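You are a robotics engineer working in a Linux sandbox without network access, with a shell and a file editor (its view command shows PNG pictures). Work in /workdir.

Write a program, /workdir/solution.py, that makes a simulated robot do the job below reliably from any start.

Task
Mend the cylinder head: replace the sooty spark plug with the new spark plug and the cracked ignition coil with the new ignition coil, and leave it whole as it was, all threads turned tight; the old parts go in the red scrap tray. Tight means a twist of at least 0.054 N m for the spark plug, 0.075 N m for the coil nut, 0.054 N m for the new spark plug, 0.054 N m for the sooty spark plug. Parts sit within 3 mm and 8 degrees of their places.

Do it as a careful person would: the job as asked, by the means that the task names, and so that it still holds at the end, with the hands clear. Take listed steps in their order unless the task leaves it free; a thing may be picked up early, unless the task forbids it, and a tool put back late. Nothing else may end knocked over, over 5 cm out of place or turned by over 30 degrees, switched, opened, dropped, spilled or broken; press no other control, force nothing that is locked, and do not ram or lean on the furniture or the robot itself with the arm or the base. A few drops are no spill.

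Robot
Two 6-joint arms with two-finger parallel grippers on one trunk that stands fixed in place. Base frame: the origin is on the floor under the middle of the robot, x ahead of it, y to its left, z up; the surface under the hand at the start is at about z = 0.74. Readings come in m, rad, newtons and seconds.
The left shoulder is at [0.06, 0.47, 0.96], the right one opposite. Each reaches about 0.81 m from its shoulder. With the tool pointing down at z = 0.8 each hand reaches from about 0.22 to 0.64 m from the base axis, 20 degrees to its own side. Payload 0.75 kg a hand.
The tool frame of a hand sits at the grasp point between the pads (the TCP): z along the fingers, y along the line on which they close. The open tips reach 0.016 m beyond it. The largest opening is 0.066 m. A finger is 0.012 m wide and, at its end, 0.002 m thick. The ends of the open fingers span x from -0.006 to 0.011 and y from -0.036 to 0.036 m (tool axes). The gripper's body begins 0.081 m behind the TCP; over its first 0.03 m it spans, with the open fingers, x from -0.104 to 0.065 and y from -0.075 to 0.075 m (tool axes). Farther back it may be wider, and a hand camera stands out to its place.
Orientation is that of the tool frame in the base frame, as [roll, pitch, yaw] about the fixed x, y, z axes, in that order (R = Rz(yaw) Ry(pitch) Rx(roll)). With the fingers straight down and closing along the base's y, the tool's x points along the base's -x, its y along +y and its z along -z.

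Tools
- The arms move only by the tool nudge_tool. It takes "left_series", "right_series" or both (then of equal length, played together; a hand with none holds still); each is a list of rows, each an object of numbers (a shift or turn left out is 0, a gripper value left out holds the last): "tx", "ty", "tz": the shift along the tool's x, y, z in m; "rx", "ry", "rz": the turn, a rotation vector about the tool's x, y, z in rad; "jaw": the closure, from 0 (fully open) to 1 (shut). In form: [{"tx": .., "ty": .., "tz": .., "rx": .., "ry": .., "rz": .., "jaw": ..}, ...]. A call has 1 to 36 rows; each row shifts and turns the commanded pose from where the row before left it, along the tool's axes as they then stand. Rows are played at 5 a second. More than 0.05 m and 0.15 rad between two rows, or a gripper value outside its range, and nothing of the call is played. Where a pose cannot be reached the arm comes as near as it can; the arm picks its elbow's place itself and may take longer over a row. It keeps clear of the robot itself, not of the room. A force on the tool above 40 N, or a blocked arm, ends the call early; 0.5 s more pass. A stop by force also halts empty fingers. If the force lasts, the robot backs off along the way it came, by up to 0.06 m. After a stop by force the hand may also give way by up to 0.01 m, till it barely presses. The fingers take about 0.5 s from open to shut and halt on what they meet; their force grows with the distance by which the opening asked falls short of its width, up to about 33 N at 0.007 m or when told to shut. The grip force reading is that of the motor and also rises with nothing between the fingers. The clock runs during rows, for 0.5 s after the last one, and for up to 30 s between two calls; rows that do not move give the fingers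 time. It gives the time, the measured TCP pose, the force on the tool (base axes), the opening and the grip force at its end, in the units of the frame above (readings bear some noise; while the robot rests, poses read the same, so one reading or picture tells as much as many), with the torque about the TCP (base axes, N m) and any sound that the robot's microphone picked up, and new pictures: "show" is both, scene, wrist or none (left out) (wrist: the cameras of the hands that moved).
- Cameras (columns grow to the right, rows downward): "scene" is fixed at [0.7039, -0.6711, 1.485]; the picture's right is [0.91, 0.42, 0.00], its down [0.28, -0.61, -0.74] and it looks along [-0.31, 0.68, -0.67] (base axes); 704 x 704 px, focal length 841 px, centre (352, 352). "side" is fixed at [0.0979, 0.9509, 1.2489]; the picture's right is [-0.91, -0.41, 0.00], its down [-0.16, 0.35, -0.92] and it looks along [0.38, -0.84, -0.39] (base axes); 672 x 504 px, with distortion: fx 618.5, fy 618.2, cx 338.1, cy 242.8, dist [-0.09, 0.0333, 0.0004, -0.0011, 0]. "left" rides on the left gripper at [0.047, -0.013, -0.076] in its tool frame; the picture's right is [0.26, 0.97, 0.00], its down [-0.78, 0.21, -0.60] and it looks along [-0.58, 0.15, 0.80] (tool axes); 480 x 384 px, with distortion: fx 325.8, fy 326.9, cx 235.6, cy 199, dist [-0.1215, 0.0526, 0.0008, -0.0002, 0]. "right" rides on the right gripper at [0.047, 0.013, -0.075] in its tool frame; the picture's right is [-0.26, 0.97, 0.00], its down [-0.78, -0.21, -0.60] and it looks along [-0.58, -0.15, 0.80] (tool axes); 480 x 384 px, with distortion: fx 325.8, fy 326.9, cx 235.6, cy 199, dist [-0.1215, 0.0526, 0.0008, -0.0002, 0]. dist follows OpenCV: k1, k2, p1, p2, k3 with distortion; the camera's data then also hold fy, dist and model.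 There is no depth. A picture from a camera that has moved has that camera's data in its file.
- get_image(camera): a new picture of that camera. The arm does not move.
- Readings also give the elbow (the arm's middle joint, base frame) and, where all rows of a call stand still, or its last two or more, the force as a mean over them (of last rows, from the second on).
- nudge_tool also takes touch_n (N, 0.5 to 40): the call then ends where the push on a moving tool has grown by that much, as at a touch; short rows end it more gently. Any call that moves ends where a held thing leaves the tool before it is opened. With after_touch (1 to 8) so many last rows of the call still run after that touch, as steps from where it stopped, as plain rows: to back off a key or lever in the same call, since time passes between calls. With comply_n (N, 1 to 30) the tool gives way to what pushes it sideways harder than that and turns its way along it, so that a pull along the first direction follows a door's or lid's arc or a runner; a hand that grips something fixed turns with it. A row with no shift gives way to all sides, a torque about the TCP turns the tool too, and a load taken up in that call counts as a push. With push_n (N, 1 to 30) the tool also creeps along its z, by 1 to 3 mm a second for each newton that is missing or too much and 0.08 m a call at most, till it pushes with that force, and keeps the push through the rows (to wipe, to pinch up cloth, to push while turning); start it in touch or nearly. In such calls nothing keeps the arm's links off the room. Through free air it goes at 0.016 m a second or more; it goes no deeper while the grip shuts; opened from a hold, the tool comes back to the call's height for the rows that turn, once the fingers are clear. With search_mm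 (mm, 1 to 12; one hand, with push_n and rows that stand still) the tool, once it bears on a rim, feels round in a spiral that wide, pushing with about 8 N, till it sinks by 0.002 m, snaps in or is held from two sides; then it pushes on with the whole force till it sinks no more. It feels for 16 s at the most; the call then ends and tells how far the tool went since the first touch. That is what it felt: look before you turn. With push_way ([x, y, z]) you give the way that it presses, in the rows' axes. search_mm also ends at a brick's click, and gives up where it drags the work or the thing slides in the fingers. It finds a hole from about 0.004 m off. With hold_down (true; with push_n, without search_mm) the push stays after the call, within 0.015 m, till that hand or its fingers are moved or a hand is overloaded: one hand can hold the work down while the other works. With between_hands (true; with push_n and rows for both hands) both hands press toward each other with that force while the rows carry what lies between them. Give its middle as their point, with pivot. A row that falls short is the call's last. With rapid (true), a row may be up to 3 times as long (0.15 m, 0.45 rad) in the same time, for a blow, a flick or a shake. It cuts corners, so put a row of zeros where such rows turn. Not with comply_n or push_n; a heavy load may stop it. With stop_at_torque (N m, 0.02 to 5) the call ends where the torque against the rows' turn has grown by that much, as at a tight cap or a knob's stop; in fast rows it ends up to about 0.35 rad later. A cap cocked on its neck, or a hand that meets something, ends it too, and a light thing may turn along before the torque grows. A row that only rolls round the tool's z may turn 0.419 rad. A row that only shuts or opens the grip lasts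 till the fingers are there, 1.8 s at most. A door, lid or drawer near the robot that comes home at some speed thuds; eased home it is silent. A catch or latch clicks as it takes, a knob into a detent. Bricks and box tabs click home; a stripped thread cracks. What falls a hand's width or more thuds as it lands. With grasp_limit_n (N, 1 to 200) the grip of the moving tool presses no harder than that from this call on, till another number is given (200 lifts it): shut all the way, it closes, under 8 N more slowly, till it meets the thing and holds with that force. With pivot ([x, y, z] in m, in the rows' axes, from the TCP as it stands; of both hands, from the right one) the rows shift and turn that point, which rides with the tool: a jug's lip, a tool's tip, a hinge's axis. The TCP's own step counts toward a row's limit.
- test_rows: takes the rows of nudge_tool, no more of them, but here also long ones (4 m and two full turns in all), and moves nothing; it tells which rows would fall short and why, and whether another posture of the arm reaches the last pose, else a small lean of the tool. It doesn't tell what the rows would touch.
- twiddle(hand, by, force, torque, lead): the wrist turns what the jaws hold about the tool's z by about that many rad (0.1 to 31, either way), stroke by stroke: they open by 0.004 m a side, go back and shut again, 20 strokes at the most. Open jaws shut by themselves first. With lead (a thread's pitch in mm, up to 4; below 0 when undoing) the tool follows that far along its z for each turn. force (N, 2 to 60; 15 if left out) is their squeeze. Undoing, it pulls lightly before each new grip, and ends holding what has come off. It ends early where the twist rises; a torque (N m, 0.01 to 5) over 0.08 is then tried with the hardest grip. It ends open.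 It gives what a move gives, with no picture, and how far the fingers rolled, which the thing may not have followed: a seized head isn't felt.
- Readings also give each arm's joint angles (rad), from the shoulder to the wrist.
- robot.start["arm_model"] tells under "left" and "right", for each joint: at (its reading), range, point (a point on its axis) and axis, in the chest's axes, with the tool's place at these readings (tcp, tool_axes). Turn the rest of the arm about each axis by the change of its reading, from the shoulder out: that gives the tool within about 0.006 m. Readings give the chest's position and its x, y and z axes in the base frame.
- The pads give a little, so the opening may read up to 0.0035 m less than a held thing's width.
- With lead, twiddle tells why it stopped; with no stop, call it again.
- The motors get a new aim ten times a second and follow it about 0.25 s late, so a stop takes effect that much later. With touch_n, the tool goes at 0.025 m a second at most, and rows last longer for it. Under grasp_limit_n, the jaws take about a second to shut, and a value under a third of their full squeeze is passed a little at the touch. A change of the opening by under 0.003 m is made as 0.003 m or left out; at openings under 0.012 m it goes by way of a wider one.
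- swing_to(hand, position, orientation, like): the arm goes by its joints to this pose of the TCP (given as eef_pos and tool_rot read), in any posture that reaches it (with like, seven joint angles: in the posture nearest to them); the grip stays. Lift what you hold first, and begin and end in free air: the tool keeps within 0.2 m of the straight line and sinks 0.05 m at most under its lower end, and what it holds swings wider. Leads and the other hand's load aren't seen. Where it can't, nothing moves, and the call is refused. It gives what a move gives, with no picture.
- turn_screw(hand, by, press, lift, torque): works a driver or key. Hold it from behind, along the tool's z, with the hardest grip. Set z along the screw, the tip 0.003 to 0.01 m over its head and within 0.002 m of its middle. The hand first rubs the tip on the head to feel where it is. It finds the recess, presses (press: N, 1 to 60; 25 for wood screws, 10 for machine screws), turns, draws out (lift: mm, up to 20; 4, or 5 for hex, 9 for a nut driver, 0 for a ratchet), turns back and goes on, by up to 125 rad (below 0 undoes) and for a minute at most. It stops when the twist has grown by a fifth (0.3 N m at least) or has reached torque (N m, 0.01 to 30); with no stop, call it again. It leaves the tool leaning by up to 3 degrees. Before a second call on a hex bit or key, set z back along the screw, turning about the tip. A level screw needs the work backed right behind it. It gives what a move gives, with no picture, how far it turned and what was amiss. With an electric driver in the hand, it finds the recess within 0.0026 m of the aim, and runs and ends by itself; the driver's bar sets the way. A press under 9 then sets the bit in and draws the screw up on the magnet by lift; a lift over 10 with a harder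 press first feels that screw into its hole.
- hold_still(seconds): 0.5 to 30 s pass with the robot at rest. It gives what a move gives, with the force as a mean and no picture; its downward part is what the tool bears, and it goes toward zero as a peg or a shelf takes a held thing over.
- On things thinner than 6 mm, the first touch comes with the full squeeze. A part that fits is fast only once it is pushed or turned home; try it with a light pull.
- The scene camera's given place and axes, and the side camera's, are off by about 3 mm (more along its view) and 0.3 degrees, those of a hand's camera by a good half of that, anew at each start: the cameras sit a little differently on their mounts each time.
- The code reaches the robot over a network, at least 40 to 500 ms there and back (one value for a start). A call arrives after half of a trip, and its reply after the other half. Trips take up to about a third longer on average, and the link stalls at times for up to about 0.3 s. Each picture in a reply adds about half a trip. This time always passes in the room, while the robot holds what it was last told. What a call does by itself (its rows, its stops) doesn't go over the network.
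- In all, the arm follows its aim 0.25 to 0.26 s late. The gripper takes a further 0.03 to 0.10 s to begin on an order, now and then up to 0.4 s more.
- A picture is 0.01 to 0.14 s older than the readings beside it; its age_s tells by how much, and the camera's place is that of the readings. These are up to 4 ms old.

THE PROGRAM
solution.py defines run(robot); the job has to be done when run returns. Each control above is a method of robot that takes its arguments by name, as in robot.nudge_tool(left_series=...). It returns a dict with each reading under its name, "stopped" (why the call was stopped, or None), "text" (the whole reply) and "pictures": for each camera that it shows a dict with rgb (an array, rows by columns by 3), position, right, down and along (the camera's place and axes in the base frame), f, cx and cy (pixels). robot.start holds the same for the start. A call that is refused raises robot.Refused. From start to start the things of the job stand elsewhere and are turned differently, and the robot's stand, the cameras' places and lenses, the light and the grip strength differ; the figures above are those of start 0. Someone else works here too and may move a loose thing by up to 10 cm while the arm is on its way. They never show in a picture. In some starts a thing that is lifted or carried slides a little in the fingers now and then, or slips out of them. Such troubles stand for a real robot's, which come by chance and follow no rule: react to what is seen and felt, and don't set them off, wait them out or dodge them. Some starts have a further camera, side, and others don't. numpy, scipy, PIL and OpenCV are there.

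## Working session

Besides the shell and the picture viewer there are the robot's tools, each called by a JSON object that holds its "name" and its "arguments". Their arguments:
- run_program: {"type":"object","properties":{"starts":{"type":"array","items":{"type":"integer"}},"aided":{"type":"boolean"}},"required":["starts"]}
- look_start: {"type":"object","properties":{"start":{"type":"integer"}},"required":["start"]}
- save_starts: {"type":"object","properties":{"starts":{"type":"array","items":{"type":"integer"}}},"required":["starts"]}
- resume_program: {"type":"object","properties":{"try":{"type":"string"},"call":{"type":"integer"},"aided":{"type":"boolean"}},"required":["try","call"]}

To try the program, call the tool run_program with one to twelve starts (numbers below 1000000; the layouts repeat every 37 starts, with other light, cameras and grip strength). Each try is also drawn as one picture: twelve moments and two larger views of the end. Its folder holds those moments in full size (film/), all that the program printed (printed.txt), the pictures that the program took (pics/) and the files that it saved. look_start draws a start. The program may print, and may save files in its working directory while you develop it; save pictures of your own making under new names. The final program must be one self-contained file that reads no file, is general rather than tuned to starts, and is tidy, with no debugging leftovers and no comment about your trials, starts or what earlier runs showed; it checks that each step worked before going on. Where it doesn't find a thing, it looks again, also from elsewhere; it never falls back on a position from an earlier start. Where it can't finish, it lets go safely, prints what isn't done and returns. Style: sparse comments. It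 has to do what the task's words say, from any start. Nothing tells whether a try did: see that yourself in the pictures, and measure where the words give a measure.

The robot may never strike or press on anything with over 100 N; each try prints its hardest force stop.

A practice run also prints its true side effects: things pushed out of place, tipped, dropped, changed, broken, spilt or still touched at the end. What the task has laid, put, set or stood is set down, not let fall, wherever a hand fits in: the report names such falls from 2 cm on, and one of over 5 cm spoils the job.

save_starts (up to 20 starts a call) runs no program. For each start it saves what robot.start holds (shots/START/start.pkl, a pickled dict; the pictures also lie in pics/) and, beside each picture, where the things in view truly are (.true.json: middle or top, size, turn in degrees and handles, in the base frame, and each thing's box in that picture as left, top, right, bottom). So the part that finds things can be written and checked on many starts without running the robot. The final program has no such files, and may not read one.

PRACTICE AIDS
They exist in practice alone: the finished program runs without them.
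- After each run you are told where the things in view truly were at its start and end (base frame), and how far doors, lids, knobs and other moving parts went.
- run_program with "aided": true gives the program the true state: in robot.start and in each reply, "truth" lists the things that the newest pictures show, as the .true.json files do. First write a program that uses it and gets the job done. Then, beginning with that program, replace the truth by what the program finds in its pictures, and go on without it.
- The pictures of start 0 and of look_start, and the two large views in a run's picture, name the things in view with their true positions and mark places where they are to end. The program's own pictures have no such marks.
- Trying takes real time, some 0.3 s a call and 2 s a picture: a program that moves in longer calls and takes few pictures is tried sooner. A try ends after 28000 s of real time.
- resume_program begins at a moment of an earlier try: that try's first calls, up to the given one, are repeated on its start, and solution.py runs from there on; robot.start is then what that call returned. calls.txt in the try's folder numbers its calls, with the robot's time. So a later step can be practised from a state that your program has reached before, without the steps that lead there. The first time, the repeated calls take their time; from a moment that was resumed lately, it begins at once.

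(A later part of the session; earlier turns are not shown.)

```bash
cd /workdir; cat src/d_survey.py src/e_search.py
```

```text
# How a threaded part is worked: its way along the thread, the turn of a stroke, the strokes of a call, the opening for the way
# back, the turns between readings of the torque before and after it rises, and the torque over so many readings that is tight.
Thread = collections.namedtuple("Thread", "travel sweep batch gap coarse fine tight readings")
PITCH = 1.25 * MM

# What parts of one kind share: the seat, the grip from above and its width, the thread, the directions that may point down
# when one lies loose, other holds (place, turns about the axis or None for any, width), and the tilt from which it stands up.
Kind = collections.namedtuple("Kind", "seat grip width thread rests holds steady")
NUT = Kind(NUT_SEAT, (0, 0, 20.5), 13, Thread(7 * MM, 62 * DEG, 4, 19 * MM, 15.5 * DEG, 4 * DEG, 0.125, 3),
           [-Z, Z, (0, 0.97, 0.22)], [((0, 0, 4), None, 15)], 45 * DEG)
PLUG = Kind(PLUG_SEAT, (0, 0, 67), 10.4, Thread(6.25 * MM, 300 * DEG, 1, 15.5 * MM, 50 * DEG, 12 * DEG, 0.07, 5),
            [-Z, (1, 0, 0.05), (1, 0, 0.5), (1, 0, -0.45), (1, 0, 1.2), (1, 0, -1.2)], [((0, 0, 57), None, 10), ((0, 0, 24), None, 14.5)], 6 * DEG)
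COIL = Kind(COIL_SEAT, (-3, 0, -6), 30, None,
            [Z, -Z, (-0.92, 0, -0.38)] + [(x, side * y, z) for side in (1, -1) for x, y, z in ((0, 1, -0.05), (-0.44, 0.87, -0.23), (0.42, 0.82, -0.38))],
            [((0, 0, -11), (0, 180), 30), ((-6.7, 0, -12.5), (90, 270), 49), ((0, 0, -50), None, 21)], 6 * DEG)


class Part:
    """A loose part. Its pose is in the work frame, or in the tool's while it is held. Its tint is a range of hue, saturation and brightness."""

    def __init__(self, name, kind, solids, tint, home=None, scrap=False):
        self.name, self.kind, self.solids, self.shape = name, kind, solids, Shape(solids)
        self.tint, self.home, self.scrap, self.size = tint, home, scrap, length(np.ptp(self.shape.points, axis=0))
        self.seat, self.thread, self.width = kind.seat, kind.thread, kind.width * MM
        self.grip = downward(np.array(kind.grip) * MM, np.pi)
        self.pose, self.place = kind.seat, "head" if home is None else "block"

    @property
    def middle(self):
        return apply(self.pose, self.shape.middle)


class Survey:
    """Where things are, and the looks that tell it."""

    def __init__(self, robot):
        self.right, self.left = Arm(robot, "right"), Arm(robot, "left")
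        self.right.other, self.left.other = self.left, self.right
        self.nut = Part("coil nut", NUT, nut_solids(), [(33, 65), (0.25, 1), (0.3, 9)])
        self.old_coil = Part("cracked ignition coil", COIL, coil_solids(False), [(8, 35), (0.2, 1), (0, 9)], scrap=True)
        self.old_plug = Part("sooty spark plug", PLUG, plug_solids(False), [(10, 55), (0.15, 1), (0, 9)], scrap=True)
        self.new_coil = Part("new ignition coil", COIL, coil_solids(), [(-180, 180), (0, 1), (0, 0.55)], COIL_IN_BLOCK)
        self.new_plug = Part("new spark plug", PLUG, plug_solids(), [(-180, 180), (0, 0.3), (0, 9)], PLUG_IN_BLOCK)
        self.parts = [self.nut, self.old_coil, self.old_plug, self.new_plug, self.new_coil]
        self.base = self.block = self.tray = None

    def head(self):
        return Shape(head_solids() + [solid for part in self.parts if part.place == "head" for solid in placed(part.solids, part.pose)])

    def spares(self):
        return Shape(block_solids() + [solid for part in self.parts if part.place == "block" for solid in placed(part.solids, part.home)])

    def scene(self, but=None):
        """The known things with their poses."""
        fixed = [(self.head(), np.eye(4)), (self.spares(), self.block), (Shape(tray_solids()), self.tray), (Shape(stand_solids()), self.base)]
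        return fixed + [(part.shape, part.pose) for part in self.parts if part.place in ("bench", "tray") and part is not but]

    def from_base(self, *point):
        return apply(self.base, point)

    def to_base(self, points):
        return apply(inv(self.base), points)

    def in_block(self, part):
        pose = self.block @ part.home
        return frame(pose[:3, 3], np.pi * Z) if part.kind is PLUG else pose

    def on_seat(self, part, height=0.0, yaw=0.0):
        """The pose of a part above its seat; a threaded one is turned from the middle of the hand's strokes."""
        if part.kind is PLUG:
            yaw += self.right.solve(downward((0, 0, 0.125)), Arm.USUAL)[5] - np.pi
        return raised(part.seat, height) @ frame(turn=yaw * Z)

    def stand_by(self, arm):
        side = 1 if arm is self.left else -1
        goal = downward(self.from_base(0.33, side * 0.44, 1.06), -side * 0.3)
        if length(arm.miss(goal)[:3]) > 0.03:
            arm.travel(goal, pace=0.04)

    def see_head(self, arm=None, **options):
        arm = arm or self.right
        return arm.learn(lambda e: inv(arm.pose_at(arm.q, e) @ arm.mount_at(e)), arm.view(), self.head(), **options)

    def catch_head(self, arm):
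        """Fit the head where the camera may be far from where it is thought to be; True where it was found."""
        view, head, trials = arm.view(), self.head(), [(None, 0)]
        for roll in np.arange(-12, 13, 4) * DEG:
            pose = view.pose @ frame(turn=roll * Z) @ inv(view.pose)
            outline = Outline(view, head, pose)
            if len(outline.point) > 100:
                trials.append(outline.best_shift(pose, 60))
        return self.see_head(arm, start=max(trials, key=lambda trial: trial[1])[0], reach=12, least=0.55).quality >= 0.55

    def tie(self, arm, poses, wanted):
        """Tie an arm to the work frame by so many views of the head."""
        for pose in poses:
            arm.go(pose, pace=0.04, show="wrist")
            wanted -= self.see_head(arm, search=16, least=0.62).quality >= 0.62 or self.catch_head(arm)
            if not wanted:
                return
        raise Trouble("the %s camera did not find the head" % arm.side)

    def find_head(self):
        arm = self.right
        self.left.go(downward((0.3, 0.46, 1.08), -0.3), pace=0.04, swing=True)
        arm.go(downward((0.36, -0.42, 1.05)), pace=0.04, swing=True)
        arm.calibrate()
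        for x, y in ((0.34, -0.14), (0.38, -0.22), (0.3, -0.05), (0.42, -0.3)):
            arm.go(downward((x, y, 1.05)), pace=0.04, show="wrist")
            view = arm.view()
            hue, saturation, _ = view.hues()
            best = None
            for patch in blobs((hue > 9) & (hue < 27) & (saturation > 0.45), 150)[:4]:
                spot = view.on_plane(patch.mean(0), 0.895)
                for yaw in np.array([0, -15, 15, -30, 30]) * DEG:
                    fit = Fit([view], self.head(), frame(spot - 0.155 * Z, yaw * Z), spread((20, 20, 10), (4, 4, 8)), search=20, reach=12)
                    if fit.count > 300 and (best is None or fit.quality > best.quality):
                        best = fit
                    if best and best.quality > 0.6:
                        break
            if best and best.quality > 0.55:
                arm.base = inv(frame(apply(best.pose, 0.15 * Z) - 0.15 * Z, rotvec(best.pose) * Z))
                self.see_head(start=arm.camera @ inv(view.pose) @ best.pose, reach=3)
                return
        raise Trouble("the cylinder head was not found")

    def survey_head(self):
        arm = self.right
        views = [((-0.05, 0.02, 0.24), -40), ((-0.03, -0.03, 0.21), 85), ((-0.04, -0.01, 0.2), 30), ((-0.06, 0, 0.26), 0), ((-0.05, -0.02, 0.24), 55)]
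        self.tie(arm, [downward(at, yaw * DEG) for at, yaw in views], 3)
        turn = frame(turn=(heading(arm.base) + arm.errors[11] + arm.errors[0]) * Z)
        self.base = frame(arm.pose[:3, 3] - apply(turn, arm.reading[:3, 3])) @ turn

    def ready_left(self):
        self.left.calibrate()
        self.left.base = self.base
        views = [(0.33, 0.2, -60), (0.3, 0.12, -20), (0.36, 0.12, -95), (0.3, 0.15, -50), (0.34, 0.06, -30)]
        self.tie(self.left, [downward(self.from_base(x, y, 1.02), yaw * DEG) for x, y, yaw in views], 2)

    def see_block(self):
        """Look for the block in the present view; True where it was found."""
        view = self.right.view()
        if self.block is not None:
            fit = Fit([view], self.spares(), self.block, spread((4, 4, 3), (0.6, 0.6, 3)), reach=10)
            if fit.quality > 0.55 and fit.count > 100:
                self.block = fit.pose
                return True
        hue, saturation, value = view.hues()
        wood = (hue > 22) & (hue < 45) & (saturation > 0.3)
        pose, share = self.right.footprint(wood, value < 0.4, BLOCK_HALF + 0.002, 0.02)
        if share < 0.3:
            return False
        fits = [Fit([view], self.spares(), pose @ frame(turn=yaw * Z), spread((10, 10, 4), (0.7, 0.7, 6)), search=12, reach=10) for yaw in (0, np.pi)]
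        fit = max(fits, key=lambda fit: fit.quality)
        if fit.quality > 0.5 and fit.count > 100:
            self.block = fit.pose
        return self.block is fit.pose

    def find_block(self):
        for x, y, yaw in ((0.27, -0.3, 0), (0.3, -0.42, 0), (0.3, -0.2, 0), (0.4, -0.35, 0), (0.25, -0.1, 80), (0.42, -0.48, 0)):
            self.right.travel(downward(self.from_base(x, y, 1.04), yaw * DEG), pace=0.04, show="wrist")
            if self.see_block():
                return
        raise Trouble("the spares block was not found")

    def see_tray(self, known=None):
        hue, saturation, value = self.left.view().hues()
        return self.left.footprint((np.abs(hue + 2) < 14) & (saturation > 0.25), value < 0.4, TRAY_HALF, TRAY_RIM, known)

    def find_tray(self):
        """Look from afar for a hint of the tray, then from above it."""
        arm, hint = self.left, self.tray
        lookouts = [(0.3, 0.33, -50), (0.27, 0.3, 0), (0.36, 0.4, -80), (0.28, 0.18, 0), (0.42, 0.3, -90)]
        offsets = [((-0.04, 0.05, 0.22), -50), ((-0.06, 0, 0.26), 0), ((0, 0.07, 0.26), -90), ((0.03, 0.05, 0.26), -120)]
        for attempt in range(9):
            poses = [] if hint is None else [downward(hint[:3, 3] + shift, yaw * DEG) for shift, yaw in offsets]
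            poses = [pose for pose in poses if arm.reaches(pose) and self.to_base(pose[:3, 3])[0] > 0.23]
            x, y, yaw = lookouts[attempt % len(lookouts)]
            arm.travel(poses[attempt // 2 % len(poses)] if poses else downward(self.from_base(x, y, 1.04), yaw * DEG), pace=0.04, show="wrist")
            pose, share = self.see_tray()
            if share > (0.5 if poses and length(pose[:3, 3] - hint[:3, 3]) < 0.03 else 0.9):
                self.tray = pose
                return
            hint = pose if share > 0.2 else None
        raise Trouble("the scrap tray was not found")

    def height_of(self, part, station, highest):
        """How far above a station the part shows in the right camera, or None where it does not show."""
        place, part.place = part.place, "lost"
        view, part.place = self.right.view(self.scene()), place
        turns = (0, 20, 40) if part.kind is NUT else (0,)
        fits = [Fit([view], part.shape, raised(station, height) @ frame(turn=turn * DEG * Z), spread((0.4, 0.4, 2), (1, 1, 6)))
                for height in np.arange(0, highest, 0.003) for turn in turns]
        best = max(fits, key=lambda fit: fit.quality)
        return best.pose[2, 3] - station[2, 3] if best.quality > 0.5 else None


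def clearance(points, scene):
    """How far points are from the bench and its things."""
    return np.min([points[:, 2]] + [shape.distance(apply(inv(at), points)) for shape, at in scene], axis=0)


def is_clear(pose, points, scene, margin=0.0):
    """Whether points of the hand keep off everything, the more so the farther they are from the fingertips."""
    return (clearance(apply(pose, points), scene) > margin + 0.0008 + 0.05 * (FINGERTIP - points[:, 2]).clip(0, 0.15)).all()


def first_hit(eye, ray, scene):
    """How far a ray goes till it meets a thing or the bench."""
    return min([eye[2] / -ray[2]] + [shape.cast(apply(inv(at), eye), (ray @ at[:3, :3])[None])[0][0] for shape, at in scene])


def resting(down):
    """The turn that makes a direction point down."""
    down = unit(np.array(down, float))
    across = unit(np.cross(down, Y if abs(down[1]) < 0.5 else X))
    return frame(turn=np.array([across, np.cross(across, down), -down]))


class Search(Survey):
    """Finding a part that is not where it should be."""

    def vantages(self, target, *distances):
        """Arms and poses from which a hand camera has a clear sight of a place."""
        scene = self.scene()
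        arms = [(self.right, 1), (self.left, -1)][::1 if self.to_base(target)[1] < 0.1 else -1]
        for distance, (arm, side), yaw in itertools.product(distances, arms, (20, 85, -45, 135, -100)):
            hand, mount = downward((0, 0, 0), side * yaw * DEG), arm.mount_at(arm.errors)
            ray = (hand @ mount)[:3, :3] @ unit(np.array([0, -0.3, 1]))
            eye = target - distance * ray
            pose = frame(eye - apply(hand, mount[:3, 3])) @ hand
            if (self.to_base(pose[:3, 3])[0] > 0.22 and first_hit(eye, ray, scene) > distance - 0.02
                    and is_clear(pose, hand_points(Arm.OPEN), scene, 0.015) and arm.reaches(pose)):
                yield arm, pose

    def look_from(self, arm, pose, part):
        """Go to a pose and return the view, which knows of all things but this part."""
        self.stand_by(arm.other)
        arm.travel(pose, gap=Arm.OPEN, pace=0.04, show="wrist")
        if arm is self.right:
            self.see_block()
        return arm.view(self.scene(part))

    def patches(self, view, part):
        """Patches of a part's tint that stand out from a level face, each with that face's height."""
        grid = np.stack(np.meshgrid(*[np.arange(0, size, 2) for size in view.size]), -1)
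        depth, thing, solid, _ = view.render(view.things, grid.reshape(-1, 2))
        rays = view.ray(grid)
        depth = np.minimum(depth.reshape(grid.shape[:2]), view.eye[2] / np.maximum(-rays[..., 2], 0.05))
        hits = view.eye + rays * depth[..., None]
        label = (100 * thing + solid).reshape(depth.shape).astype(np.float32)
        plain = cv2.morphologyEx(label, cv2.MORPH_GRADIENT, np.ones((5, 5), np.uint8)) == 0
        plain &= (np.abs(hits[..., 2:] - LEVELS).min(-1) < 0.001) & (outside(self.to_base(hits)[..., :2], (0.2, -0.7), (0.68, 0.7)) < 0)
        ground = cv2.medianBlur(view.rgb, 121).astype(float)
        mask = length(view.smooth - ground) > 0.22 * (ground.mean(2) + 30)
        for channel, (low, high) in zip(view.hues(), part.tint):
            mask &= (channel >= low) & (channel <= high)
        mask = cv2.morphologyEx((mask[::2, ::2] & plain).astype(np.uint8), cv2.MORPH_CLOSE, np.ones((3, 3), np.uint8))
        area, found = np.sort(np.ptp(part.shape.points, axis=0))[1:].prod(), []
        for patch in blobs(mask, 6):
            columns, rows = patch.astype(int).T
            if 0.06 < ((2 * depth[rows, columns] / view.focal[0]) ** 2).sum() / area < 2.5:
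                found.append((2 * patch, np.median(hits[rows, columns, 2])))
        return found

    def trials(self, views, part, place, floor):
        """Unlike poses of a part near a place, on a floor or with two views also above it, that meet the pictures' edges best."""
        views, trials, best = [copy.copy(view) for view in views], [], []
        across, heights = np.linspace(-0.3, 0.3, 29) * part.size, np.arange(0, 0.033, 0.003) if len(views) > 1 else [0]
        offsets = np.stack(np.meshgrid(across, across, heights), -1).reshape(29, -1, 3)
        shifts = [((view.pixel(place + offsets) - view.pixel(place)) / 2 + 20).astype(np.float32) for view in views]
        for view in views:
            view.things = view.things[:1]
        for down in part.kind.rests:
            for yaw in np.arange(0, 60 if part.kind is not COIL and abs(down[2]) == 1 else 360, 12) * DEG:
                turn = frame(turn=yaw * Z) @ resting(down) @ frame(-part.shape.middle)
                pose = frame((*place[:2], floor - lowest(turn, part.shape.points))) @ turn
                outlines = [Outline(view, part.shape, pose) for view in views]
                if min(len(outline.point) for outline in outlines) >= 12:
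                    scores = sum(cv2.remap(outline.scores(pose, 40), shift, None, cv2.INTER_LINEAR) for outline, shift in zip(outlines, shifts))
                    trials.append((scores.max(), frame(offsets.reshape(-1, 3)[scores.argmax()]) @ pose))
        for _, pose in sorted(trials, key=lambda trial: -trial[0]):
            if len(best) < 10 and all(length(rotvec(inv(pose) @ other)) > 20 * DEG for other in best):
                best.append(pose)
        return best

    def fit_from(self, views, part, poses, shift, turn, **options):
        """Fits of a part from several poses, each free to shift and to turn about its middle by so many mm and degrees, the best first."""
        fits = []
        for pose in poses:
            fit = Fit(views, part.shape, pose, hinged(pose, frame(apply(pose, part.shape.middle)), spread(shift, turn)), bold=True, **options)
            fit.edges=fit.quality
            fit.quality *= fit.count and np.mean([likeness(view, part.shape, fit.pose) for view in views])
            fits.append(fit)
        return sorted(fits, key=lambda fit: -fit.quality)

    def sightings(self, view, part, near):
        """Places where a part may show in a view, each with how well it fits and the height of what it lies on, the likeliest first."""
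        found = []
        patches = [(view.on_plane(patch.mean(0), floor + 0.15 * part.size), floor) for patch, floor in self.patches(view, part)]
        for place, floor in sorted(patches, key=lambda patch: length(patch[0] - near))[:6]:
            views = [view.coarse(place, part.size)]
            for fit in self.fit_from(views, part, self.trials(views, part, place, floor), (6, 6, 0.2), (3, 3, 8))[:1]:
                found.append((fit.quality, apply(fit.pose, part.shape.middle), floor))
        return sorted(found, key=lambda entry: -entry[0])

    def examine(self, views, part, place, floor):
        views = [view.coarse(place, part.size) for view in views]
        fits = self.fit_from(views, part, self.trials(views, part, place, floor), 4, 10)
        return [fit for fit in fits if abs(clearance(apply(fit.pose, part.shape.points), self.scene(part)).min()) < 0.005]
```

```bash
cd /workdir; cat src/f_handling.py
```

```text
Grasp = collections.namedtuple("Grasp", "pose width")
SPARE = 12 * MM


class Handling(Search):
    """Taking loose parts up and putting them down."""

    def grasps(self, part):
        """Ways to take a part as it lies, each with a cost and a key that like grasps share."""
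        level, floor = np.arctan2(part.pose[2, 1], part.pose[2, 0]) / DEG, lowest(part.pose, part.shape.points)
        for index, (at, turns, width) in enumerate(part.kind.holds):
            hand = hand_points(width * MM + SPARE)
            for turn, swing in itertools.product(turns or level + np.arange(0, 360, 15), range(-180, 180, 10)):
                pose = downward(np.array(at) * MM, turn * DEG) @ frame(turn=swing * DEG * Y) @ frame((-0.003, 0, 0.006 - FINGERTIP))
                tool = part.pose @ pose
                lean = np.pi - tilt(tool)
                short = max(floor + 0.001 - lowest(tool, hand), 0) / np.cos(lean)
                if lean < 55 * DEG and short < 0.005:
                    yield lean ** 2 + abs(tool[2, 1]) + 0.05 * index + 50 * short, (index, swing), Grasp(backed(pose, short), width * MM)

    def can_take(self, arm, part, grasp, scene):
        pose, hand = part.pose @ grasp.pose, hand_points(grasp.width + SPARE)
        hover = backed(pose, 0.03)
        return (part.shape.distance(apply(grasp.pose, hand_points(grasp.width + 0.003))).min() > 0
                and all(is_clear(backed(pose, way), hand, [(part.shape, part.pose)] + scene) for way in (0, 0.01, 0.02, 0.03))
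                and all(is_clear(raised(start, way), hand, scene) for start in (pose, hover) for way in (0.02, 0.05, 0.09))
                and arm.reaches(pose, hover))

    def leans(self, part, hold):
        """Leans of the hand at which a part so held may be let go, the best first, each with a cost."""
        options = []
        for lean in np.arange(-70, 71, 10) * DEG:
            pose = downward((0, 0, 0)) @ frame(turn=lean * Y) @ hold
            if part.scrap:
                cost = 20 * (apply(pose, part.shape.middle)[2] - lowest(pose, part.shape.points))
            else:
                cost = tilt(pose) if tilt(pose) < part.kind.steady else 3 + 2 * abs(tilt(pose) - 95 * DEG)
            options.append((cost + 0.5 * lean ** 2, lean))
        return sorted(options)

    def spots(self, arm, part, upright, scene):
        """Where an arm may put a part: in the tray, in the block, where the other arm can take it, or beside the head."""
        if part.scrap and arm is self.left:
            spots = apply(self.tray, [(0, y, TRAY_FLOOR) for y in (0.035, -0.035)])
            others = [other.middle for other in self.parts if other.place == "tray"]
            return sorted(spots, key=lambda spot: -sum(length(spot - other) for other in others))
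        if part.kind is PLUG and upright and not part.scrap:
            return [self.in_block(part)[:3, 3]] * (arm is self.right)
        grid = np.array(list(itertools.product(np.arange(0.24, 0.47, 0.02), np.arange(-0.52, 0.11, 0.02), [0])))
        spots = apply(self.base, grid) * [1, 1, 0]
        room = np.min([3 * (grid[:, 0] - 0.22)] + [shape.distance(apply(inv(at), spots + 0.002 * Z)) for shape, at in scene], axis=0)
        cramped = length(grid[:, :2] - self.right.pivots[0, :2]) < 0.3
        if part.scrap or arm is self.left:
            cost = 0.3 * np.abs(grid[:, 1]) - room.clip(max=0.08)
        else:
            cost = 0.1 * length(spots) + (spots[:, 1] > -0.1) + cramped - room.clip(max=0.08 if upright else 0.18)
        return spots[np.argsort(cost)[[0, 3, 9, 20, 35, 55]]]

    def placing(self, arm, part, hold, gap, lean, scene):
        """A tool pose of this lean that puts a part down in a clear place, from where it can be taken on, or None."""
        tool = downward((0, 0, 0)) @ frame(turn=lean * Y)
        upright = tilt(tool @ hold) < part.kind.steady
        if tilt(tool @ hold) < 6 * DEG:
            tool = frame(turn=np.cross((tool @ hold)[:3, 2], Z)) @ tool
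        hand, points = hand_points(gap + 0.016), apply(tool @ hold, part.shape.points)
        tool = frame(-np.r_[(points.min(0) + points.max(0))[:2] / 2, points[:, 2].min()]) @ tool
        lifts = [lift for lift in (0, 0.002, 0.004) if is_clear(raised(tool, lift), hand, [])]
        taker, choices = self.next_grips(arm, part, tool, hold)
        yaws = sorted(range(-165, 180, 15), key=lambda yaw: abs(abs(yaw) - 90 * (len(choices[0]) == 2)))

        def free(arm, goals):
            return not goals or all(is_clear(goal, hand, scene) for goal in goals) and arm.reaches(*goals)

        for spot, yaw in itertools.product(self.spots(arm, part, upright, scene), yaws) if lifts else ():
            outward = self.to_base(spot) - arm.pivots[0]
            place = frame(spot + (lifts[0] + 0.0002) * Z, (np.arctan2(outward[1], outward[0]) + yaw * DEG) * Z)
            if (free(arm, [place @ pose for pose in (tool, backed(tool, 0.03), raised(tool, 0.04))])
                    and any(free(taker, [place @ pose for pose in poses]) for poses in choices)):
                return place @ tool
        return None

    def next_grips(self, arm, part, tool, hold):
        """The arm that goes on with a part put down by a tool pose, and sets of poses of which it must be free to take one."""
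        level = downward(tool[:3, 3] * [1, 1, 0] + 0.018 * Z)
        if part.scrap != (arm is self.left):
            return arm.other, [[level], [level @ frame(turn=np.pi * Z)]]
        if not part.scrap and tilt(tool @ hold) > part.kind.steady:
            return arm, [[raised(level, 0.012) @ frame(turn=side * 45 * DEG * Y) for side in (1, -1)]]
        return arm, [[tool @ hold @ part.grip] if part is self.new_coil else []]

    def plan(self, arm, part):
        """The grasp by which an arm can best take a part up and put it down again, or None."""
        scene, grasps = self.scene(part), list(self.grasps(part))
        options = [(cost + more, index, lean) for index, (cost, _, grasp) in enumerate(grasps) for more, lean in self.leans(part, inv(grasp.pose))]
        takes, fruitless = {}, set()
        for _, index, lean in sorted(options):
            _, key, grasp = grasps[index]
            if (key, lean) in fruitless:
                continue
            if index not in takes:
                takes[index] = self.can_take(arm, part, grasp, scene)
            if takes[index]:
                if self.placing(arm, part, inv(grasp.pose), grasp.width, lean, scene) is not None:
                    return grasp
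                fruitless.add((key, lean))
        return None

    def reach_for(self, arm, grip, gap, look, hover):
        """Bring the open fingers round a part, steered by what the camera shows on the way."""
        arm.travel(backed(grip(), hover), gap=gap, show="wrist")
        for _ in range(6):
            look()
            off = twist(inv(arm.pose) @ grip())
            if length(off[:2]) < 0.005 and length(off[3:]) < 10 * DEG:
                arm.trim(backed(grip(), hover - 0.002), across=1, along=4)
                if arm.move(grip(), pace=0.007) and arm.force[2] < 6:
                    return arm.trim(grip())
                arm.go(backed(arm.pose, 0.01))
            goal = backed(grip(), hover)
            (arm.go if length(arm.miss(goal)[:3]) < 0.03 else arm.travel)(goal, show="wrist")
        raise Trouble("the fingers did not get round a part")

    def pick(self, arm, part, grasp):
        """Take up a part from the block or from where it lies."""
        def grip():
            return (self.in_block(part) if part.place == "block" else part.pose) @ grasp.pose

        def look():
            if part.place != "block":
                return self.refit(arm, part)
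            if not self.see_block():
                self.find_block()
                arm.travel(raised(grip(), 0.07), show="wrist")
                return self.see_block()
            return True

        arm.travel(raised(backed(grip(), 0.03), 0.05), gap=Arm.OPEN, pace=0.04, show="wrist")
        if not look():
            raise Trouble("the %s is not where it was" % part.name)
        self.reach_for(arm, grip, grasp.width + SPARE * (2 if part.place == "block" else 1), look, hover=0.03)
        part.pose = grip() @ inv(grasp.pose)
        if not arm.take(part, grasp.width):
            raise Trouble("the fingers missed the " + part.name)
        arm.go(raised(arm.pose, 0.045), pace=0.008)

    def put_down(self, arm):
        """Set the held part down where it belongs for now."""
        part = arm.held
        to_tray = part.scrap and arm is self.left

        def choose():
            scene = self.scene()
            for _, lean in self.leans(part, part.pose):
                pose = self.placing(arm, part, part.pose, arm.gap, lean, scene)
                if pose is not None:
                    return pose
            raise Trouble("there is no room to put the %s down" % part.name)

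        for _ in range(3):
            if to_tray:
                self.find_tray()
            arm.travel(raised(choose(), 0.09), pace=0.04, show="wrist")
            if not to_tray or self.see_tray(self.tray)[0] is self.tray:
                break
        if arm is self.right:
            self.see_block()
        arm.see_held()
        goal = choose()
        in_block = part.kind is PLUG and not part.scrap and tilt(goal @ part.pose) < DEG
        arm.travel(raised(goal, 0.03))
        if in_block:
            arm.trim(raised(goal, 0.03), along=3)
        above = arm.lower(goal, early=0.026 if in_block else 0.012)
        if above is None or above > 0.017:
            raise Trouble("the %s did not come to rest where it should" % part.name)
        arm.release("tray" if to_tray else "bench")
        if not to_tray:
            self.accept(part, raised(part.pose, -above))
        arm.go(backed(arm.pose, 0.03), raised(backed(arm.pose, 0.03), 0.02), pace=0.015, show="wrist")

    def recover(self, part):
        """After a mishap: free the hands, find the part, and bring it to where its step can begin again."""
        for arm in (self.left, self.right):
            arm.back_off()
        taker = self.left if part.scrap else self.right
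        for _ in range(6):
            for arm in (self.left, self.right):
                if arm.held:
                    self.stand_by(arm.other)
                    self.put_down(arm)
            if part.scrap and part.place == "tray":
                return
            self.locate(part)
            if part.place in ("head", "block") or (part.scrap and part.place == "tray"):
                return
            if not part.scrap and tilt(part.pose) < DEG and self.can_take(taker, part, Grasp(part.grip, part.width), self.scene(part)):
                return
            arm, grasp = taker, self.plan(taker, part)
            if grasp is None:
                arm, grasp = taker.other, self.plan(taker.other, part)
            if grasp is None:
                raise Trouble("the %s lies where the hands cannot take it" % part.name)
            self.stand_by(arm.other)
            self.pick(arm, part, grasp)
        raise Trouble("the %s could not be set right" % part.name)
```

```bash
cd /workdir; cat src/g_job.py; cat dev/src017/e_search.py
```

```text
class Job(Handling):
    """The steps of the repair."""

    def lifts(self):
        """Pull lightly at what the fingers grip; False where it holds fast."""
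        arm = self.right
        start = arm.pose
        for height in (0.005, 0.009):
            if not arm.move(raised(start, height), pace=0.003, feel=True) or arm.force[2] < -8.5:
                arm.ease()
                return False
        return True

    def wind_back(self, part, height, way):
        """Open the fingers and set them for the next stroke; way is 1 for tightening and -1 for undoing."""
        arm, thread = self.right, part.thread
        part.pose = self.on_seat(part, height, way * thread.sweep / 2)
        middle = arm.solve(self.on_seat(part, height) @ part.grip, Arm.USUAL)[5]
        arm.spin([arm.opening(thread.gap)] + arm.roll(middle - way * thread.sweep / 2 - arm.q[5]), show="wrist")
        self.see_head()
        arm.trim(part.pose @ part.grip, across=0.8, along=1.4)

    def strokes(self, part, way, count):
        """Turn a part by so many strokes. The fingers end shut."""
        arm, thread = self.right, part.thread
        stroke = [arm.opening(0)] + arm.roll(way * thread.sweep)
        arm.spin((stroke + [arm.opening(thread.gap)] + arm.roll(-way * thread.sweep)) * (count - 1) + stroke)

    def misgrip(self, part):
        """By how much the fingers should rise, where the opening shows them on a flange or over the part."""
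        if self.right.gap < part.width - 0.003:
            return -0.002
        return 0.001 * (self.right.gap > part.width + 0.0014)

    def withdraw(self, height, **options):
        """Rise, and bring the wrist back from the end of its range."""
        arm = self.right
        arm.go(raised(arm.pose, height), pace=0.015)
        arm.spin(arm.roll(-arm.q[5] * (abs(arm.q[5]) > 1.5)) or [{}], **options)

    def unscrew(self, part):
        arm, thread = self.right, part.thread
        rise, height, misses = PITCH * thread.sweep / (2 * np.pi), min(part.pose[2, 3] - part.seat[2, 3], thread.travel), 0
        grip = self.on_seat(part, height) @ part.grip
        self.reach_for(arm, lambda: grip, thread.gap + 0.002, self.see_head, hover=0.018 if part.kind is NUT else 0.028)
        for _ in range(round(2 * thread.travel / rise / thread.batch) + 12):
            self.wind_back(part, height, -1)
            count = int(np.clip((thread.travel - height) / rise - 0.5, 0, thread.batch))
            self.strokes(part, -1, max(count, 1))
            height = np.clip(height + max(count, 1) * rise + self.misgrip(part), -0.002, thread.travel + 0.001)
            misses = (misses + 1) * (not arm.grips(part.width))
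            if misses > 4:
                break
            if count == 0 and not misses:
                in_hand = inv(arm.pose) @ self.on_seat(part, thread.travel, thread.sweep / 2)
                if self.lifts() and arm.grips(part.width):
                    part.pose = arm.pose @ in_hand
                    arm.hold(part)
                    arm.go(raised(arm.pose, 0.015), pace=0.008)
                    return self.withdraw(0.03)
                arm.jaw(thread.gap)
        raise Trouble("the %s did not come off its thread" % part.name)

    def carry_over(self, goal, hover, ahead):
        """Bring the held part over its place, steered by the camera."""
        arm = self.right
        arm.travel(raised(goal(), hover + 0.012), show="wrist")
        for _ in range(3):
            self.see_head()
            arm.see_held([(self.head(), np.eye(4))])
            if length(arm.miss(raised(goal(), hover))[:3]) < 0.005:
                break
            arm.go(raised(goal(), hover), pace=0.008, show="wrist")
        arm.trim(raised(goal(), hover), across=0.6, along=2.5, ahead=ahead)

    def start_thread(self, part):
        """Set the held part on its thread and turn till it holds against a pull. Returns its height above the seat."""
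        arm, thread = self.right, part.thread
        yaw, turn = (thread.sweep / 2, thread.sweep) if part.kind is NUT else (0, thread.sweep / 2)
        for shift in np.array([0, 0, 2.5, -2.5]) * MM:
            def goal():
                return self.on_seat(part, thread.travel, yaw) @ inv(part.pose) @ frame(shift * X)

            self.carry_over(goal, 0.008, part.pose[2, 3])
            if arm.lower(goal(), early=0.002, late=0.014) is not None:
                arm.press(7)
                arm.spin(arm.roll(turn, 0.3))
                gap, in_hand = arm.gap, part.pose
                arm.give_up("head")
                if not self.lifts() or arm.gap < gap - 0.002:
                    return thread.travel - PITCH * turn / (2 * np.pi)
                part.pose = arm.pose @ in_hand
                arm.hold(part)
                arm.spin(arm.roll(-turn))
        raise Trouble("the %s did not take on its thread" % part.name)

    def feel_seat(self, part):
        """One stroke in short turns; True where the last readings of the torque show the part tight."""
        arm, thread = self.right, part.thread
        rows, turned, torques = [arm.opening(0)], 0.0, np.zeros(thread.readings)
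        while True:
            turn = thread.fine if torques[-1] > 0.055 else min(thread.coarse, thread.sweep - turned)
            if turn < 1e-6 or turned > thread.sweep + 5 * thread.fine or arm.q[5] + turn > arm.limits[5, 1] - 0.03:
                return False
            arm.spin(rows + arm.roll(turn, 0.2) + [{}])
            rows, turned, torques = [], turned + turn, np.r_[torques[1:], arm.torque() * arm.grips(part.width)]
            if torques.min() > 0.04 and torques.mean() >= thread.tight:
                return True

    def tighten(self, part, height):
        arm, thread = self.right, part.thread
        rise, offset, misses = PITCH * thread.sweep / (2 * np.pi), 0.0, 0
        for _ in range(round(2 * thread.travel / rise / thread.batch) + 8):
            self.wind_back(part, max(height, 0) + offset, 1)
            count = int(np.clip(height / rise - 0.2, 0, thread.batch))
            if count:
                self.strokes(part, 1, count)
            elif self.feel_seat(part):
                return arm.jaw(thread.gap)
            height -= max(count, 1) * rise
            offset = np.clip(offset + self.misgrip(part), -0.006, 0.004)
            misses = (misses + 1) * (not arm.grips(part.width))
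            if misses > 4:
                break
        raise Trouble("the %s did not come tight" % part.name)

    def pull_coil(self, coil):
        arm = self.right
        self.reach_for(arm, lambda: coil.pose @ coil.grip, 0.046, self.see_head, hover=0.03)
        if not arm.take(coil, coil.width):
            raise Trouble("the fingers missed the " + coil.name)
        start = arm.pose
        arm.move(raised(start, 0.025), pace=0.004)
        arm.go(raised(start, 0.05), pace=0.008)
        if arm.force[2] < -8:
            arm.release("head")
            raise Trouble("the %s holds fast" % coil.name)

    def push_coil(self, coil):
        """Set the held coil on the plug and push till it snaps home."""
        arm = self.right

        def goal():
            return COIL_SEAT @ inv(coil.pose)

        for _ in range(3):
            self.carry_over(goal, 0.038, 0.06)
            if not arm.move(raised(goal(), 0.016), pace=0.005, show="wrist") or arm.force[2] > 6:
                continue
            self.see_head()
            arm.trim(raised(goal(), 0.015), along=2, ahead=0.02)
            above = arm.lower(raised(goal(), 0.001), early=0.01)
            heard = "snap" in arm.reply["text"]
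            for force in (12, 17, 22, 26) if above is not None and above < 0.005 else ():
                if heard or not arm.press(force):
                    break
                heard = "snap" in arm.reply["text"]
            if heard or "snap" in arm.reply["text"]:
                return arm.release("head")
        raise Trouble("the %s did not snap home" % coil.name)

    def hand_over(self, part):
        """Pass the right hand's part to the left one, which takes it crosswise."""
        right, left = self.right, self.left
        at, short = ((0, 0, -0.045), 0.004) if part.kind is COIL else ((0, 0, 0.027), 0.007)
        offer = downward(self.from_base(0.3, 0, 0.97), 0, 45 * DEG * X) @ frame(-apply(part.pose, at))
        right.travel(downward((min(offer[0, 3], -0.06), 0, 0.25)))
        right.go(offer, show="wrist")
        right.see_held()

        def grip(pose):
            return backed(downward(apply(pose, at), -90 * DEG, -45 * DEG * X), short)

        pose = right.pose @ part.pose
        left.go(backed(grip(pose), 0.08), backed(grip(pose), 0.035), gap=Arm.OPEN, show="wrist")
        both = Shape(part.solids + placed(finger_solids(right.gap), inv(part.pose)))
        fit = Fit([left.view()], both, pose, spread(4, 1.5), search=20, reach=8)
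        if fit.quality > 0.5:
            pose = fit.pose
        left.go(grip(pose), pace=0.01)
        left.trim(grip(pose), across=1.5, along=2)
        left.jaw(0)
        if left.gap < 0.005:
            raise Trouble("the left hand missed the " + part.name)
        right.give_up("hand")
        part.pose = pose
        left.hold(part)
        right.jaw(part.width + 0.016)
        right.go(backed(right.pose, 0.05), pace=0.02)

    def take_out(self, part):
        (self.unscrew if part.thread else self.pull_coil)(part)

    def remove(self, part):
        """Take a part off the head: the nut goes on the bench, the old parts go in the tray."""
        if part.place != "head":
            return
        self.stand_by(self.left)
        self.take_out(part)
        if part.scrap:
            self.hand_over(part)
            self.put_down(self.left)
            self.stand_by(self.left)
        else:
            self.put_down(self.right)
            if not self.refit(self.right, part) or tilt(part.pose) > DEG:
                raise Trouble("the nut does not stand where it was put")

    def install(self, part):
        self.stand_by(self.left)
        if part.place == "head":
            self.take_out(part)
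        else:
            self.pick(self.right, part, Grasp(part.grip, part.width))
        if part.thread:
            self.tighten(part, self.start_thread(part))
        else:
            self.push_coil(part)
        part.pose = part.seat
        self.withdraw(0.04, show="wrist")
        self.see_head()
        if (self.height_of(part, part.seat, 0.01) or 0) > 0.0025:
            raise Trouble("the %s sits too high" % part.name)

    def insist(self, step, part):
        """Do a step, and after each mishap recover and do it again."""
        for attempt in range(7):
            try:
                if attempt:
                    self.recover(part)
                return step(part)
            except Trouble as trouble:
                print("Mishap:", trouble)
        raise Trouble("the %s could not be dealt with" % part.name)

    def leave(self):
        """Put down what is held and take the hands away."""
        for arm in (self.left, self.right):
            try:
                if arm.held:
                    self.put_down(arm)
            except Trouble as trouble:
                print("Mishap:", trouble)
            try:
                if arm.held:
                    arm.lower(arm.pose, late=0.25)
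                    arm.release("lost")
                arm.back_off()
                if self.base is not None:
                    self.stand_by(arm)
            except Trouble as trouble:
                print("Mishap:", trouble)


def run(robot):
    job = Job(robot)
    steps = [(job.remove, part) for part in (job.nut, job.old_coil, job.old_plug)]
    steps += [(job.install, part) for part in (job.new_plug, job.new_coil, job.nut)]
    try:
        for look in (job.find_head, job.survey_head, job.find_block, job.ready_left, job.find_tray):
            look()
        while steps:
            job.insist(*steps[0])
            steps.pop(0)
        print("Done: the new spark plug and coil are fitted, the threads are tight, and the old parts lie in the tray.")
    except Trouble as trouble:
        print("Stopped: %s. Not done: %s." % (trouble, ", ".join("%s the %s" % (step.__name__, part.name) for step, part in steps)))
    job.leave()


def is_clear(pose, points, scene, margin=0.0):
    """Whether points of the hand keep off the bench and its things, the more so the farther they are from the fingertips."""
    wanted = margin + 0.0008 + 0.05 * (FINGERTIP - points[:, 2]).clip(0, 0.15)
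    points = apply(pose, points)
    return (points[:, 2] > wanted).all() and all((shape.distance(apply(inv(at), points)) > wanted).all() for shape, at in scene)


def first_hit(eye, ray, scene):
    """How far a ray goes till it meets a thing or the bench."""
    return min([eye[2] / -ray[2]] + [shape.cast(apply(inv(at), eye), (ray @ at[:3, :3])[None])[0][0] for shape, at in scene])


def resting(down):
    """The turn that makes a direction point down."""
    down = unit(np.array(down, float))
    across = unit(np.cross(down, Y if abs(down[1]) < 0.5 else X))
    return frame(turn=np.array([across, np.cross(across, down), -down]))


class Search(Survey):
    """Finding a part that is not where it should be."""

    def vantages(self, target, *distances):
        """Arms and poses from which a hand camera has a clear sight of a place."""
        scene = self.scene()
        arms = [(self.right, 1), (self.left, -1)][::1 if self.to_base(target)[1] < 0.1 else -1]
        for distance, (arm, side), yaw in itertools.product(distances, arms, (20, 85, -45, 135, -100)):
            hand, mount = downward((0, 0, 0), side * yaw * DEG), arm.mount_at(arm.errors)
            ray = (hand @ mount)[:3, :3] @ unit(np.array([0, -0.3, 1]))
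            eye = target - distance * ray
            pose = frame(eye - apply(hand, mount[:3, 3])) @ hand
            if (self.to_base(pose[:3, 3])[0] > 0.22 and first_hit(eye, ray, scene) > distance - 0.02
                    and is_clear(pose, hand_points(Arm.OPEN), scene, 0.015) and arm.reaches(pose)):
                yield arm, pose

    def look_from(self, arm, pose):
        self.stand_by(arm.other)
        arm.travel(pose, gap=Arm.OPEN, pace=0.04, show="wrist")
        if arm is self.right:
            self.see_block()

    def patches(self, arm, part, scene):
        """Patches of a part's tint that stand out from a level face in the present view, each with that face's height."""
        view, camera = arm.view(), arm.camera
        grid = np.stack(np.meshgrid(*[np.arange(0, size, 2) for size in view.size]), -1)
        depth, thing, solid, _ = view.render(arm.in_hand() + arm.in_view(scene), grid.reshape(-1, 2))
        rays = view.ray(grid) @ camera[:3, :3].T
        depth = np.minimum(depth.reshape(grid.shape[:2]), camera[2, 3] / np.maximum(-rays[..., 2], 0.05))
        hits = camera[:3, 3] + rays * depth[..., None]
        label = (100 * thing + solid).reshape(depth.shape).astype(np.float32)
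        plain = cv2.morphologyEx(label, cv2.MORPH_GRADIENT, np.ones((5, 5), np.uint8)) == 0
        plain &= (np.abs(hits[..., 2:] - LEVELS).min(-1) < 0.001) & (outside(self.to_base(hits)[..., :2], (0.2, -0.7), (0.68, 0.7)) < 0)
        ground = cv2.medianBlur(view.rgb, 121).astype(float)
        mask = length(view.smooth - ground) > 0.22 * (ground.mean(2) + 30)
        for channel, (low, high) in zip(hues(view), part.tint):
            mask &= (channel >= low) & (channel <= high)
        mask = cv2.morphologyEx((mask[::2, ::2] & plain).astype(np.uint8), cv2.MORPH_CLOSE, np.ones((3, 3), np.uint8))
        size, found = np.sort(np.ptp(part.shape.points, axis=0))[1:].prod(), []
        for patch in blobs(mask, 6):
            columns, rows = patch.astype(int).T
            if 0.06 < ((2 * depth[rows, columns] / view.focal[0]) ** 2).sum() / size < 2.5:
                found.append((2 * patch, np.median(hits[rows, columns, 2])))
        return found

    def fit_loose(self, arm, part, pose, scene):
        """Fit a part that lies flat near a pose or, where that fits much better, leans on something."""
        pivot = frame(apply(pose, part.shape.middle))
        slack = 0.1 if tilt(pose) < DEG else 2.5
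        flat, leaning = (arm.see(part.shape, pose, hinged(pose, pivot, cov), scene, search=14, reach=6, bold=True)
                         for cov in (spread((6, 6, 0.2), (slack, slack, 8)), spread((6, 6, 4), 12)))
        sunk = lowest(leaning.pose, part.shape.points) < -0.003
        return leaning if leaning.quality > flat.quality + 0.15 and not sunk else flat

    def spot(self, arm, part, near, radius):
        """Fits of a part to the patches within a radius of a place in the present view, the best first."""
        view, camera, scene, hand, found = arm.view(), arm.camera, self.scene(part), arm.in_hand(), []
        patches = [(length(arm.on_plane(view, patch.mean(0), floor)[:2] - near[:2]), patch, floor) for patch, floor in self.patches(arm, part, scene)]
        for _, patch, floor in sorted((entry for entry in patches if entry[0] < radius), key=lambda entry: -len(entry[1]))[:5]:
            trials = []
            for down, yaw in itertools.product(part.kind.rests, np.arange(0, 360, 12) * DEG):
                turn = frame(turn=yaw * Z) @ resting(down) @ frame(-part.shape.middle)
                height = floor - lowest(turn, part.shape.points)
                pose = inv(camera) @ frame(arm.on_plane(view, patch.mean(0), height)) @ turn
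                outline = Outline(view, part.shape, pose, hand)
                if len(outline.point) >= 12:
                    shifted, score = outline.best_shift(pose, 30)
                    middle = arm.on_plane(view, view.pixel(apply(shifted, part.shape.middle)), height)
                    trials.append((score, frame(middle) @ turn))
            fits = [self.fit_loose(arm, part, pose, scene) for _, pose in sorted(trials, key=lambda trial: -trial[0])[:6]]
            for fit in fits:
                covered = view.render([(part.shape, inv(camera) @ fit.pose)], patch)[1] == 0
                fit.quality *= min(1, 0.3 + covered.mean())
            found += sorted(fits, key=lambda fit: -fit.quality)[:1]
        return sorted(found, key=lambda fit: -fit.quality)

    def accept(self, part, pose, usual=np.pi):
        """Take a pose as that of a loose part. Of a nut's six like headings, that nearest to the usual one is kept."""
        if tilt(pose) < 8 * DEG:
            turn = heading(pose)
            if part.kind is NUT:
                turn = usual + (turn - usual + 30 * DEG) % (60 * DEG) - 30 * DEG
            pose = frame(pose[:3, 3], turn * Z)
        part.pose = pose
        in_tray = outside(apply(inv(self.tray), part.middle)[:2], -TRAY_HALF, TRAY_HALF) < -0.012
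        part.place = "tray" if in_tray and lowest(pose, part.shape.points) < 0.02 else "bench"

    def refit(self, arm, part):
        """Look for a loose part close to where it was; True where it was found."""
        fit = self.fit_loose(arm, part, part.pose, self.scene(part))
        if fit.quality > 0.5:
            self.accept(part, fit.pose, heading(part.pose))
        return fit.quality > 0.5

    def at_station(self, part):
        """Whether a part that was lost over its seat or over its hole in the block stands there."""
        stations = [("head", self.on_seat(part), self.see_head)]
        if part.home is not None:
            stations.append(("block", self.in_block(part), self.see_block))
        for place, station, look in stations:
            if length(station[:2, 3] - part.pose[:2, 3]) < 0.025:
                self.look_from(self.right, raised(station @ part.grip, 0.05))
                look()
                station = station if place == "head" else self.in_block(part)
                height = self.height_of(part, station, 0.03 if part.kind is COIL else 0.012)
                if height is not None:
                    part.pose, part.place = raised(station, max(height, 0)), place
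                    return True
        return False

    def locate(self, part):
        """Search for a part, outwards from where it was last known."""
        part.place = "lost"
        if self.at_station(part):
            return
        last = part.middle * [1, 1, 0] + 0.3 * Z
        last -= first_hit(last, -Z, self.scene()) * Z
        grid = [self.from_base(x, y, 0) * [1, 1, 0] for x in (0.26, 0.39, 0.52) for y in np.arange(-0.55, 0.56, 0.22)]
        doubtful = []
        for target, count in [(last, 2)] + [(point, 1) for point in sorted(grid, key=lambda point: length(point - last))]:
            for arm, pose in itertools.islice(self.vantages(target, 0.36), count):
                self.look_from(arm, pose)
                for guess in [apply(fit.pose, part.shape.middle) for fit in self.spot(arm, part, target, 0.4)[:2] if fit.quality > 0.42]:
                    if sum(length(guess - place) < 0.02 for place in doubtful) < 2 and self.confirm(part, guess):
                        return
                    doubtful.append(guess)
        raise Trouble("the %s was not found" % part.name)

    def confirm(self, part, guess):
        for arm, pose in itertools.islice(self.vantages(guess, 0.19, 0.25, 0.31), 2):
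            self.look_from(arm, pose)
            fits = self.spot(arm, part, guess, 0.04)
            if fits and fits[0].quality > 0.55:
                self.accept(part, fits[0].pose)
                return True
        return False
```

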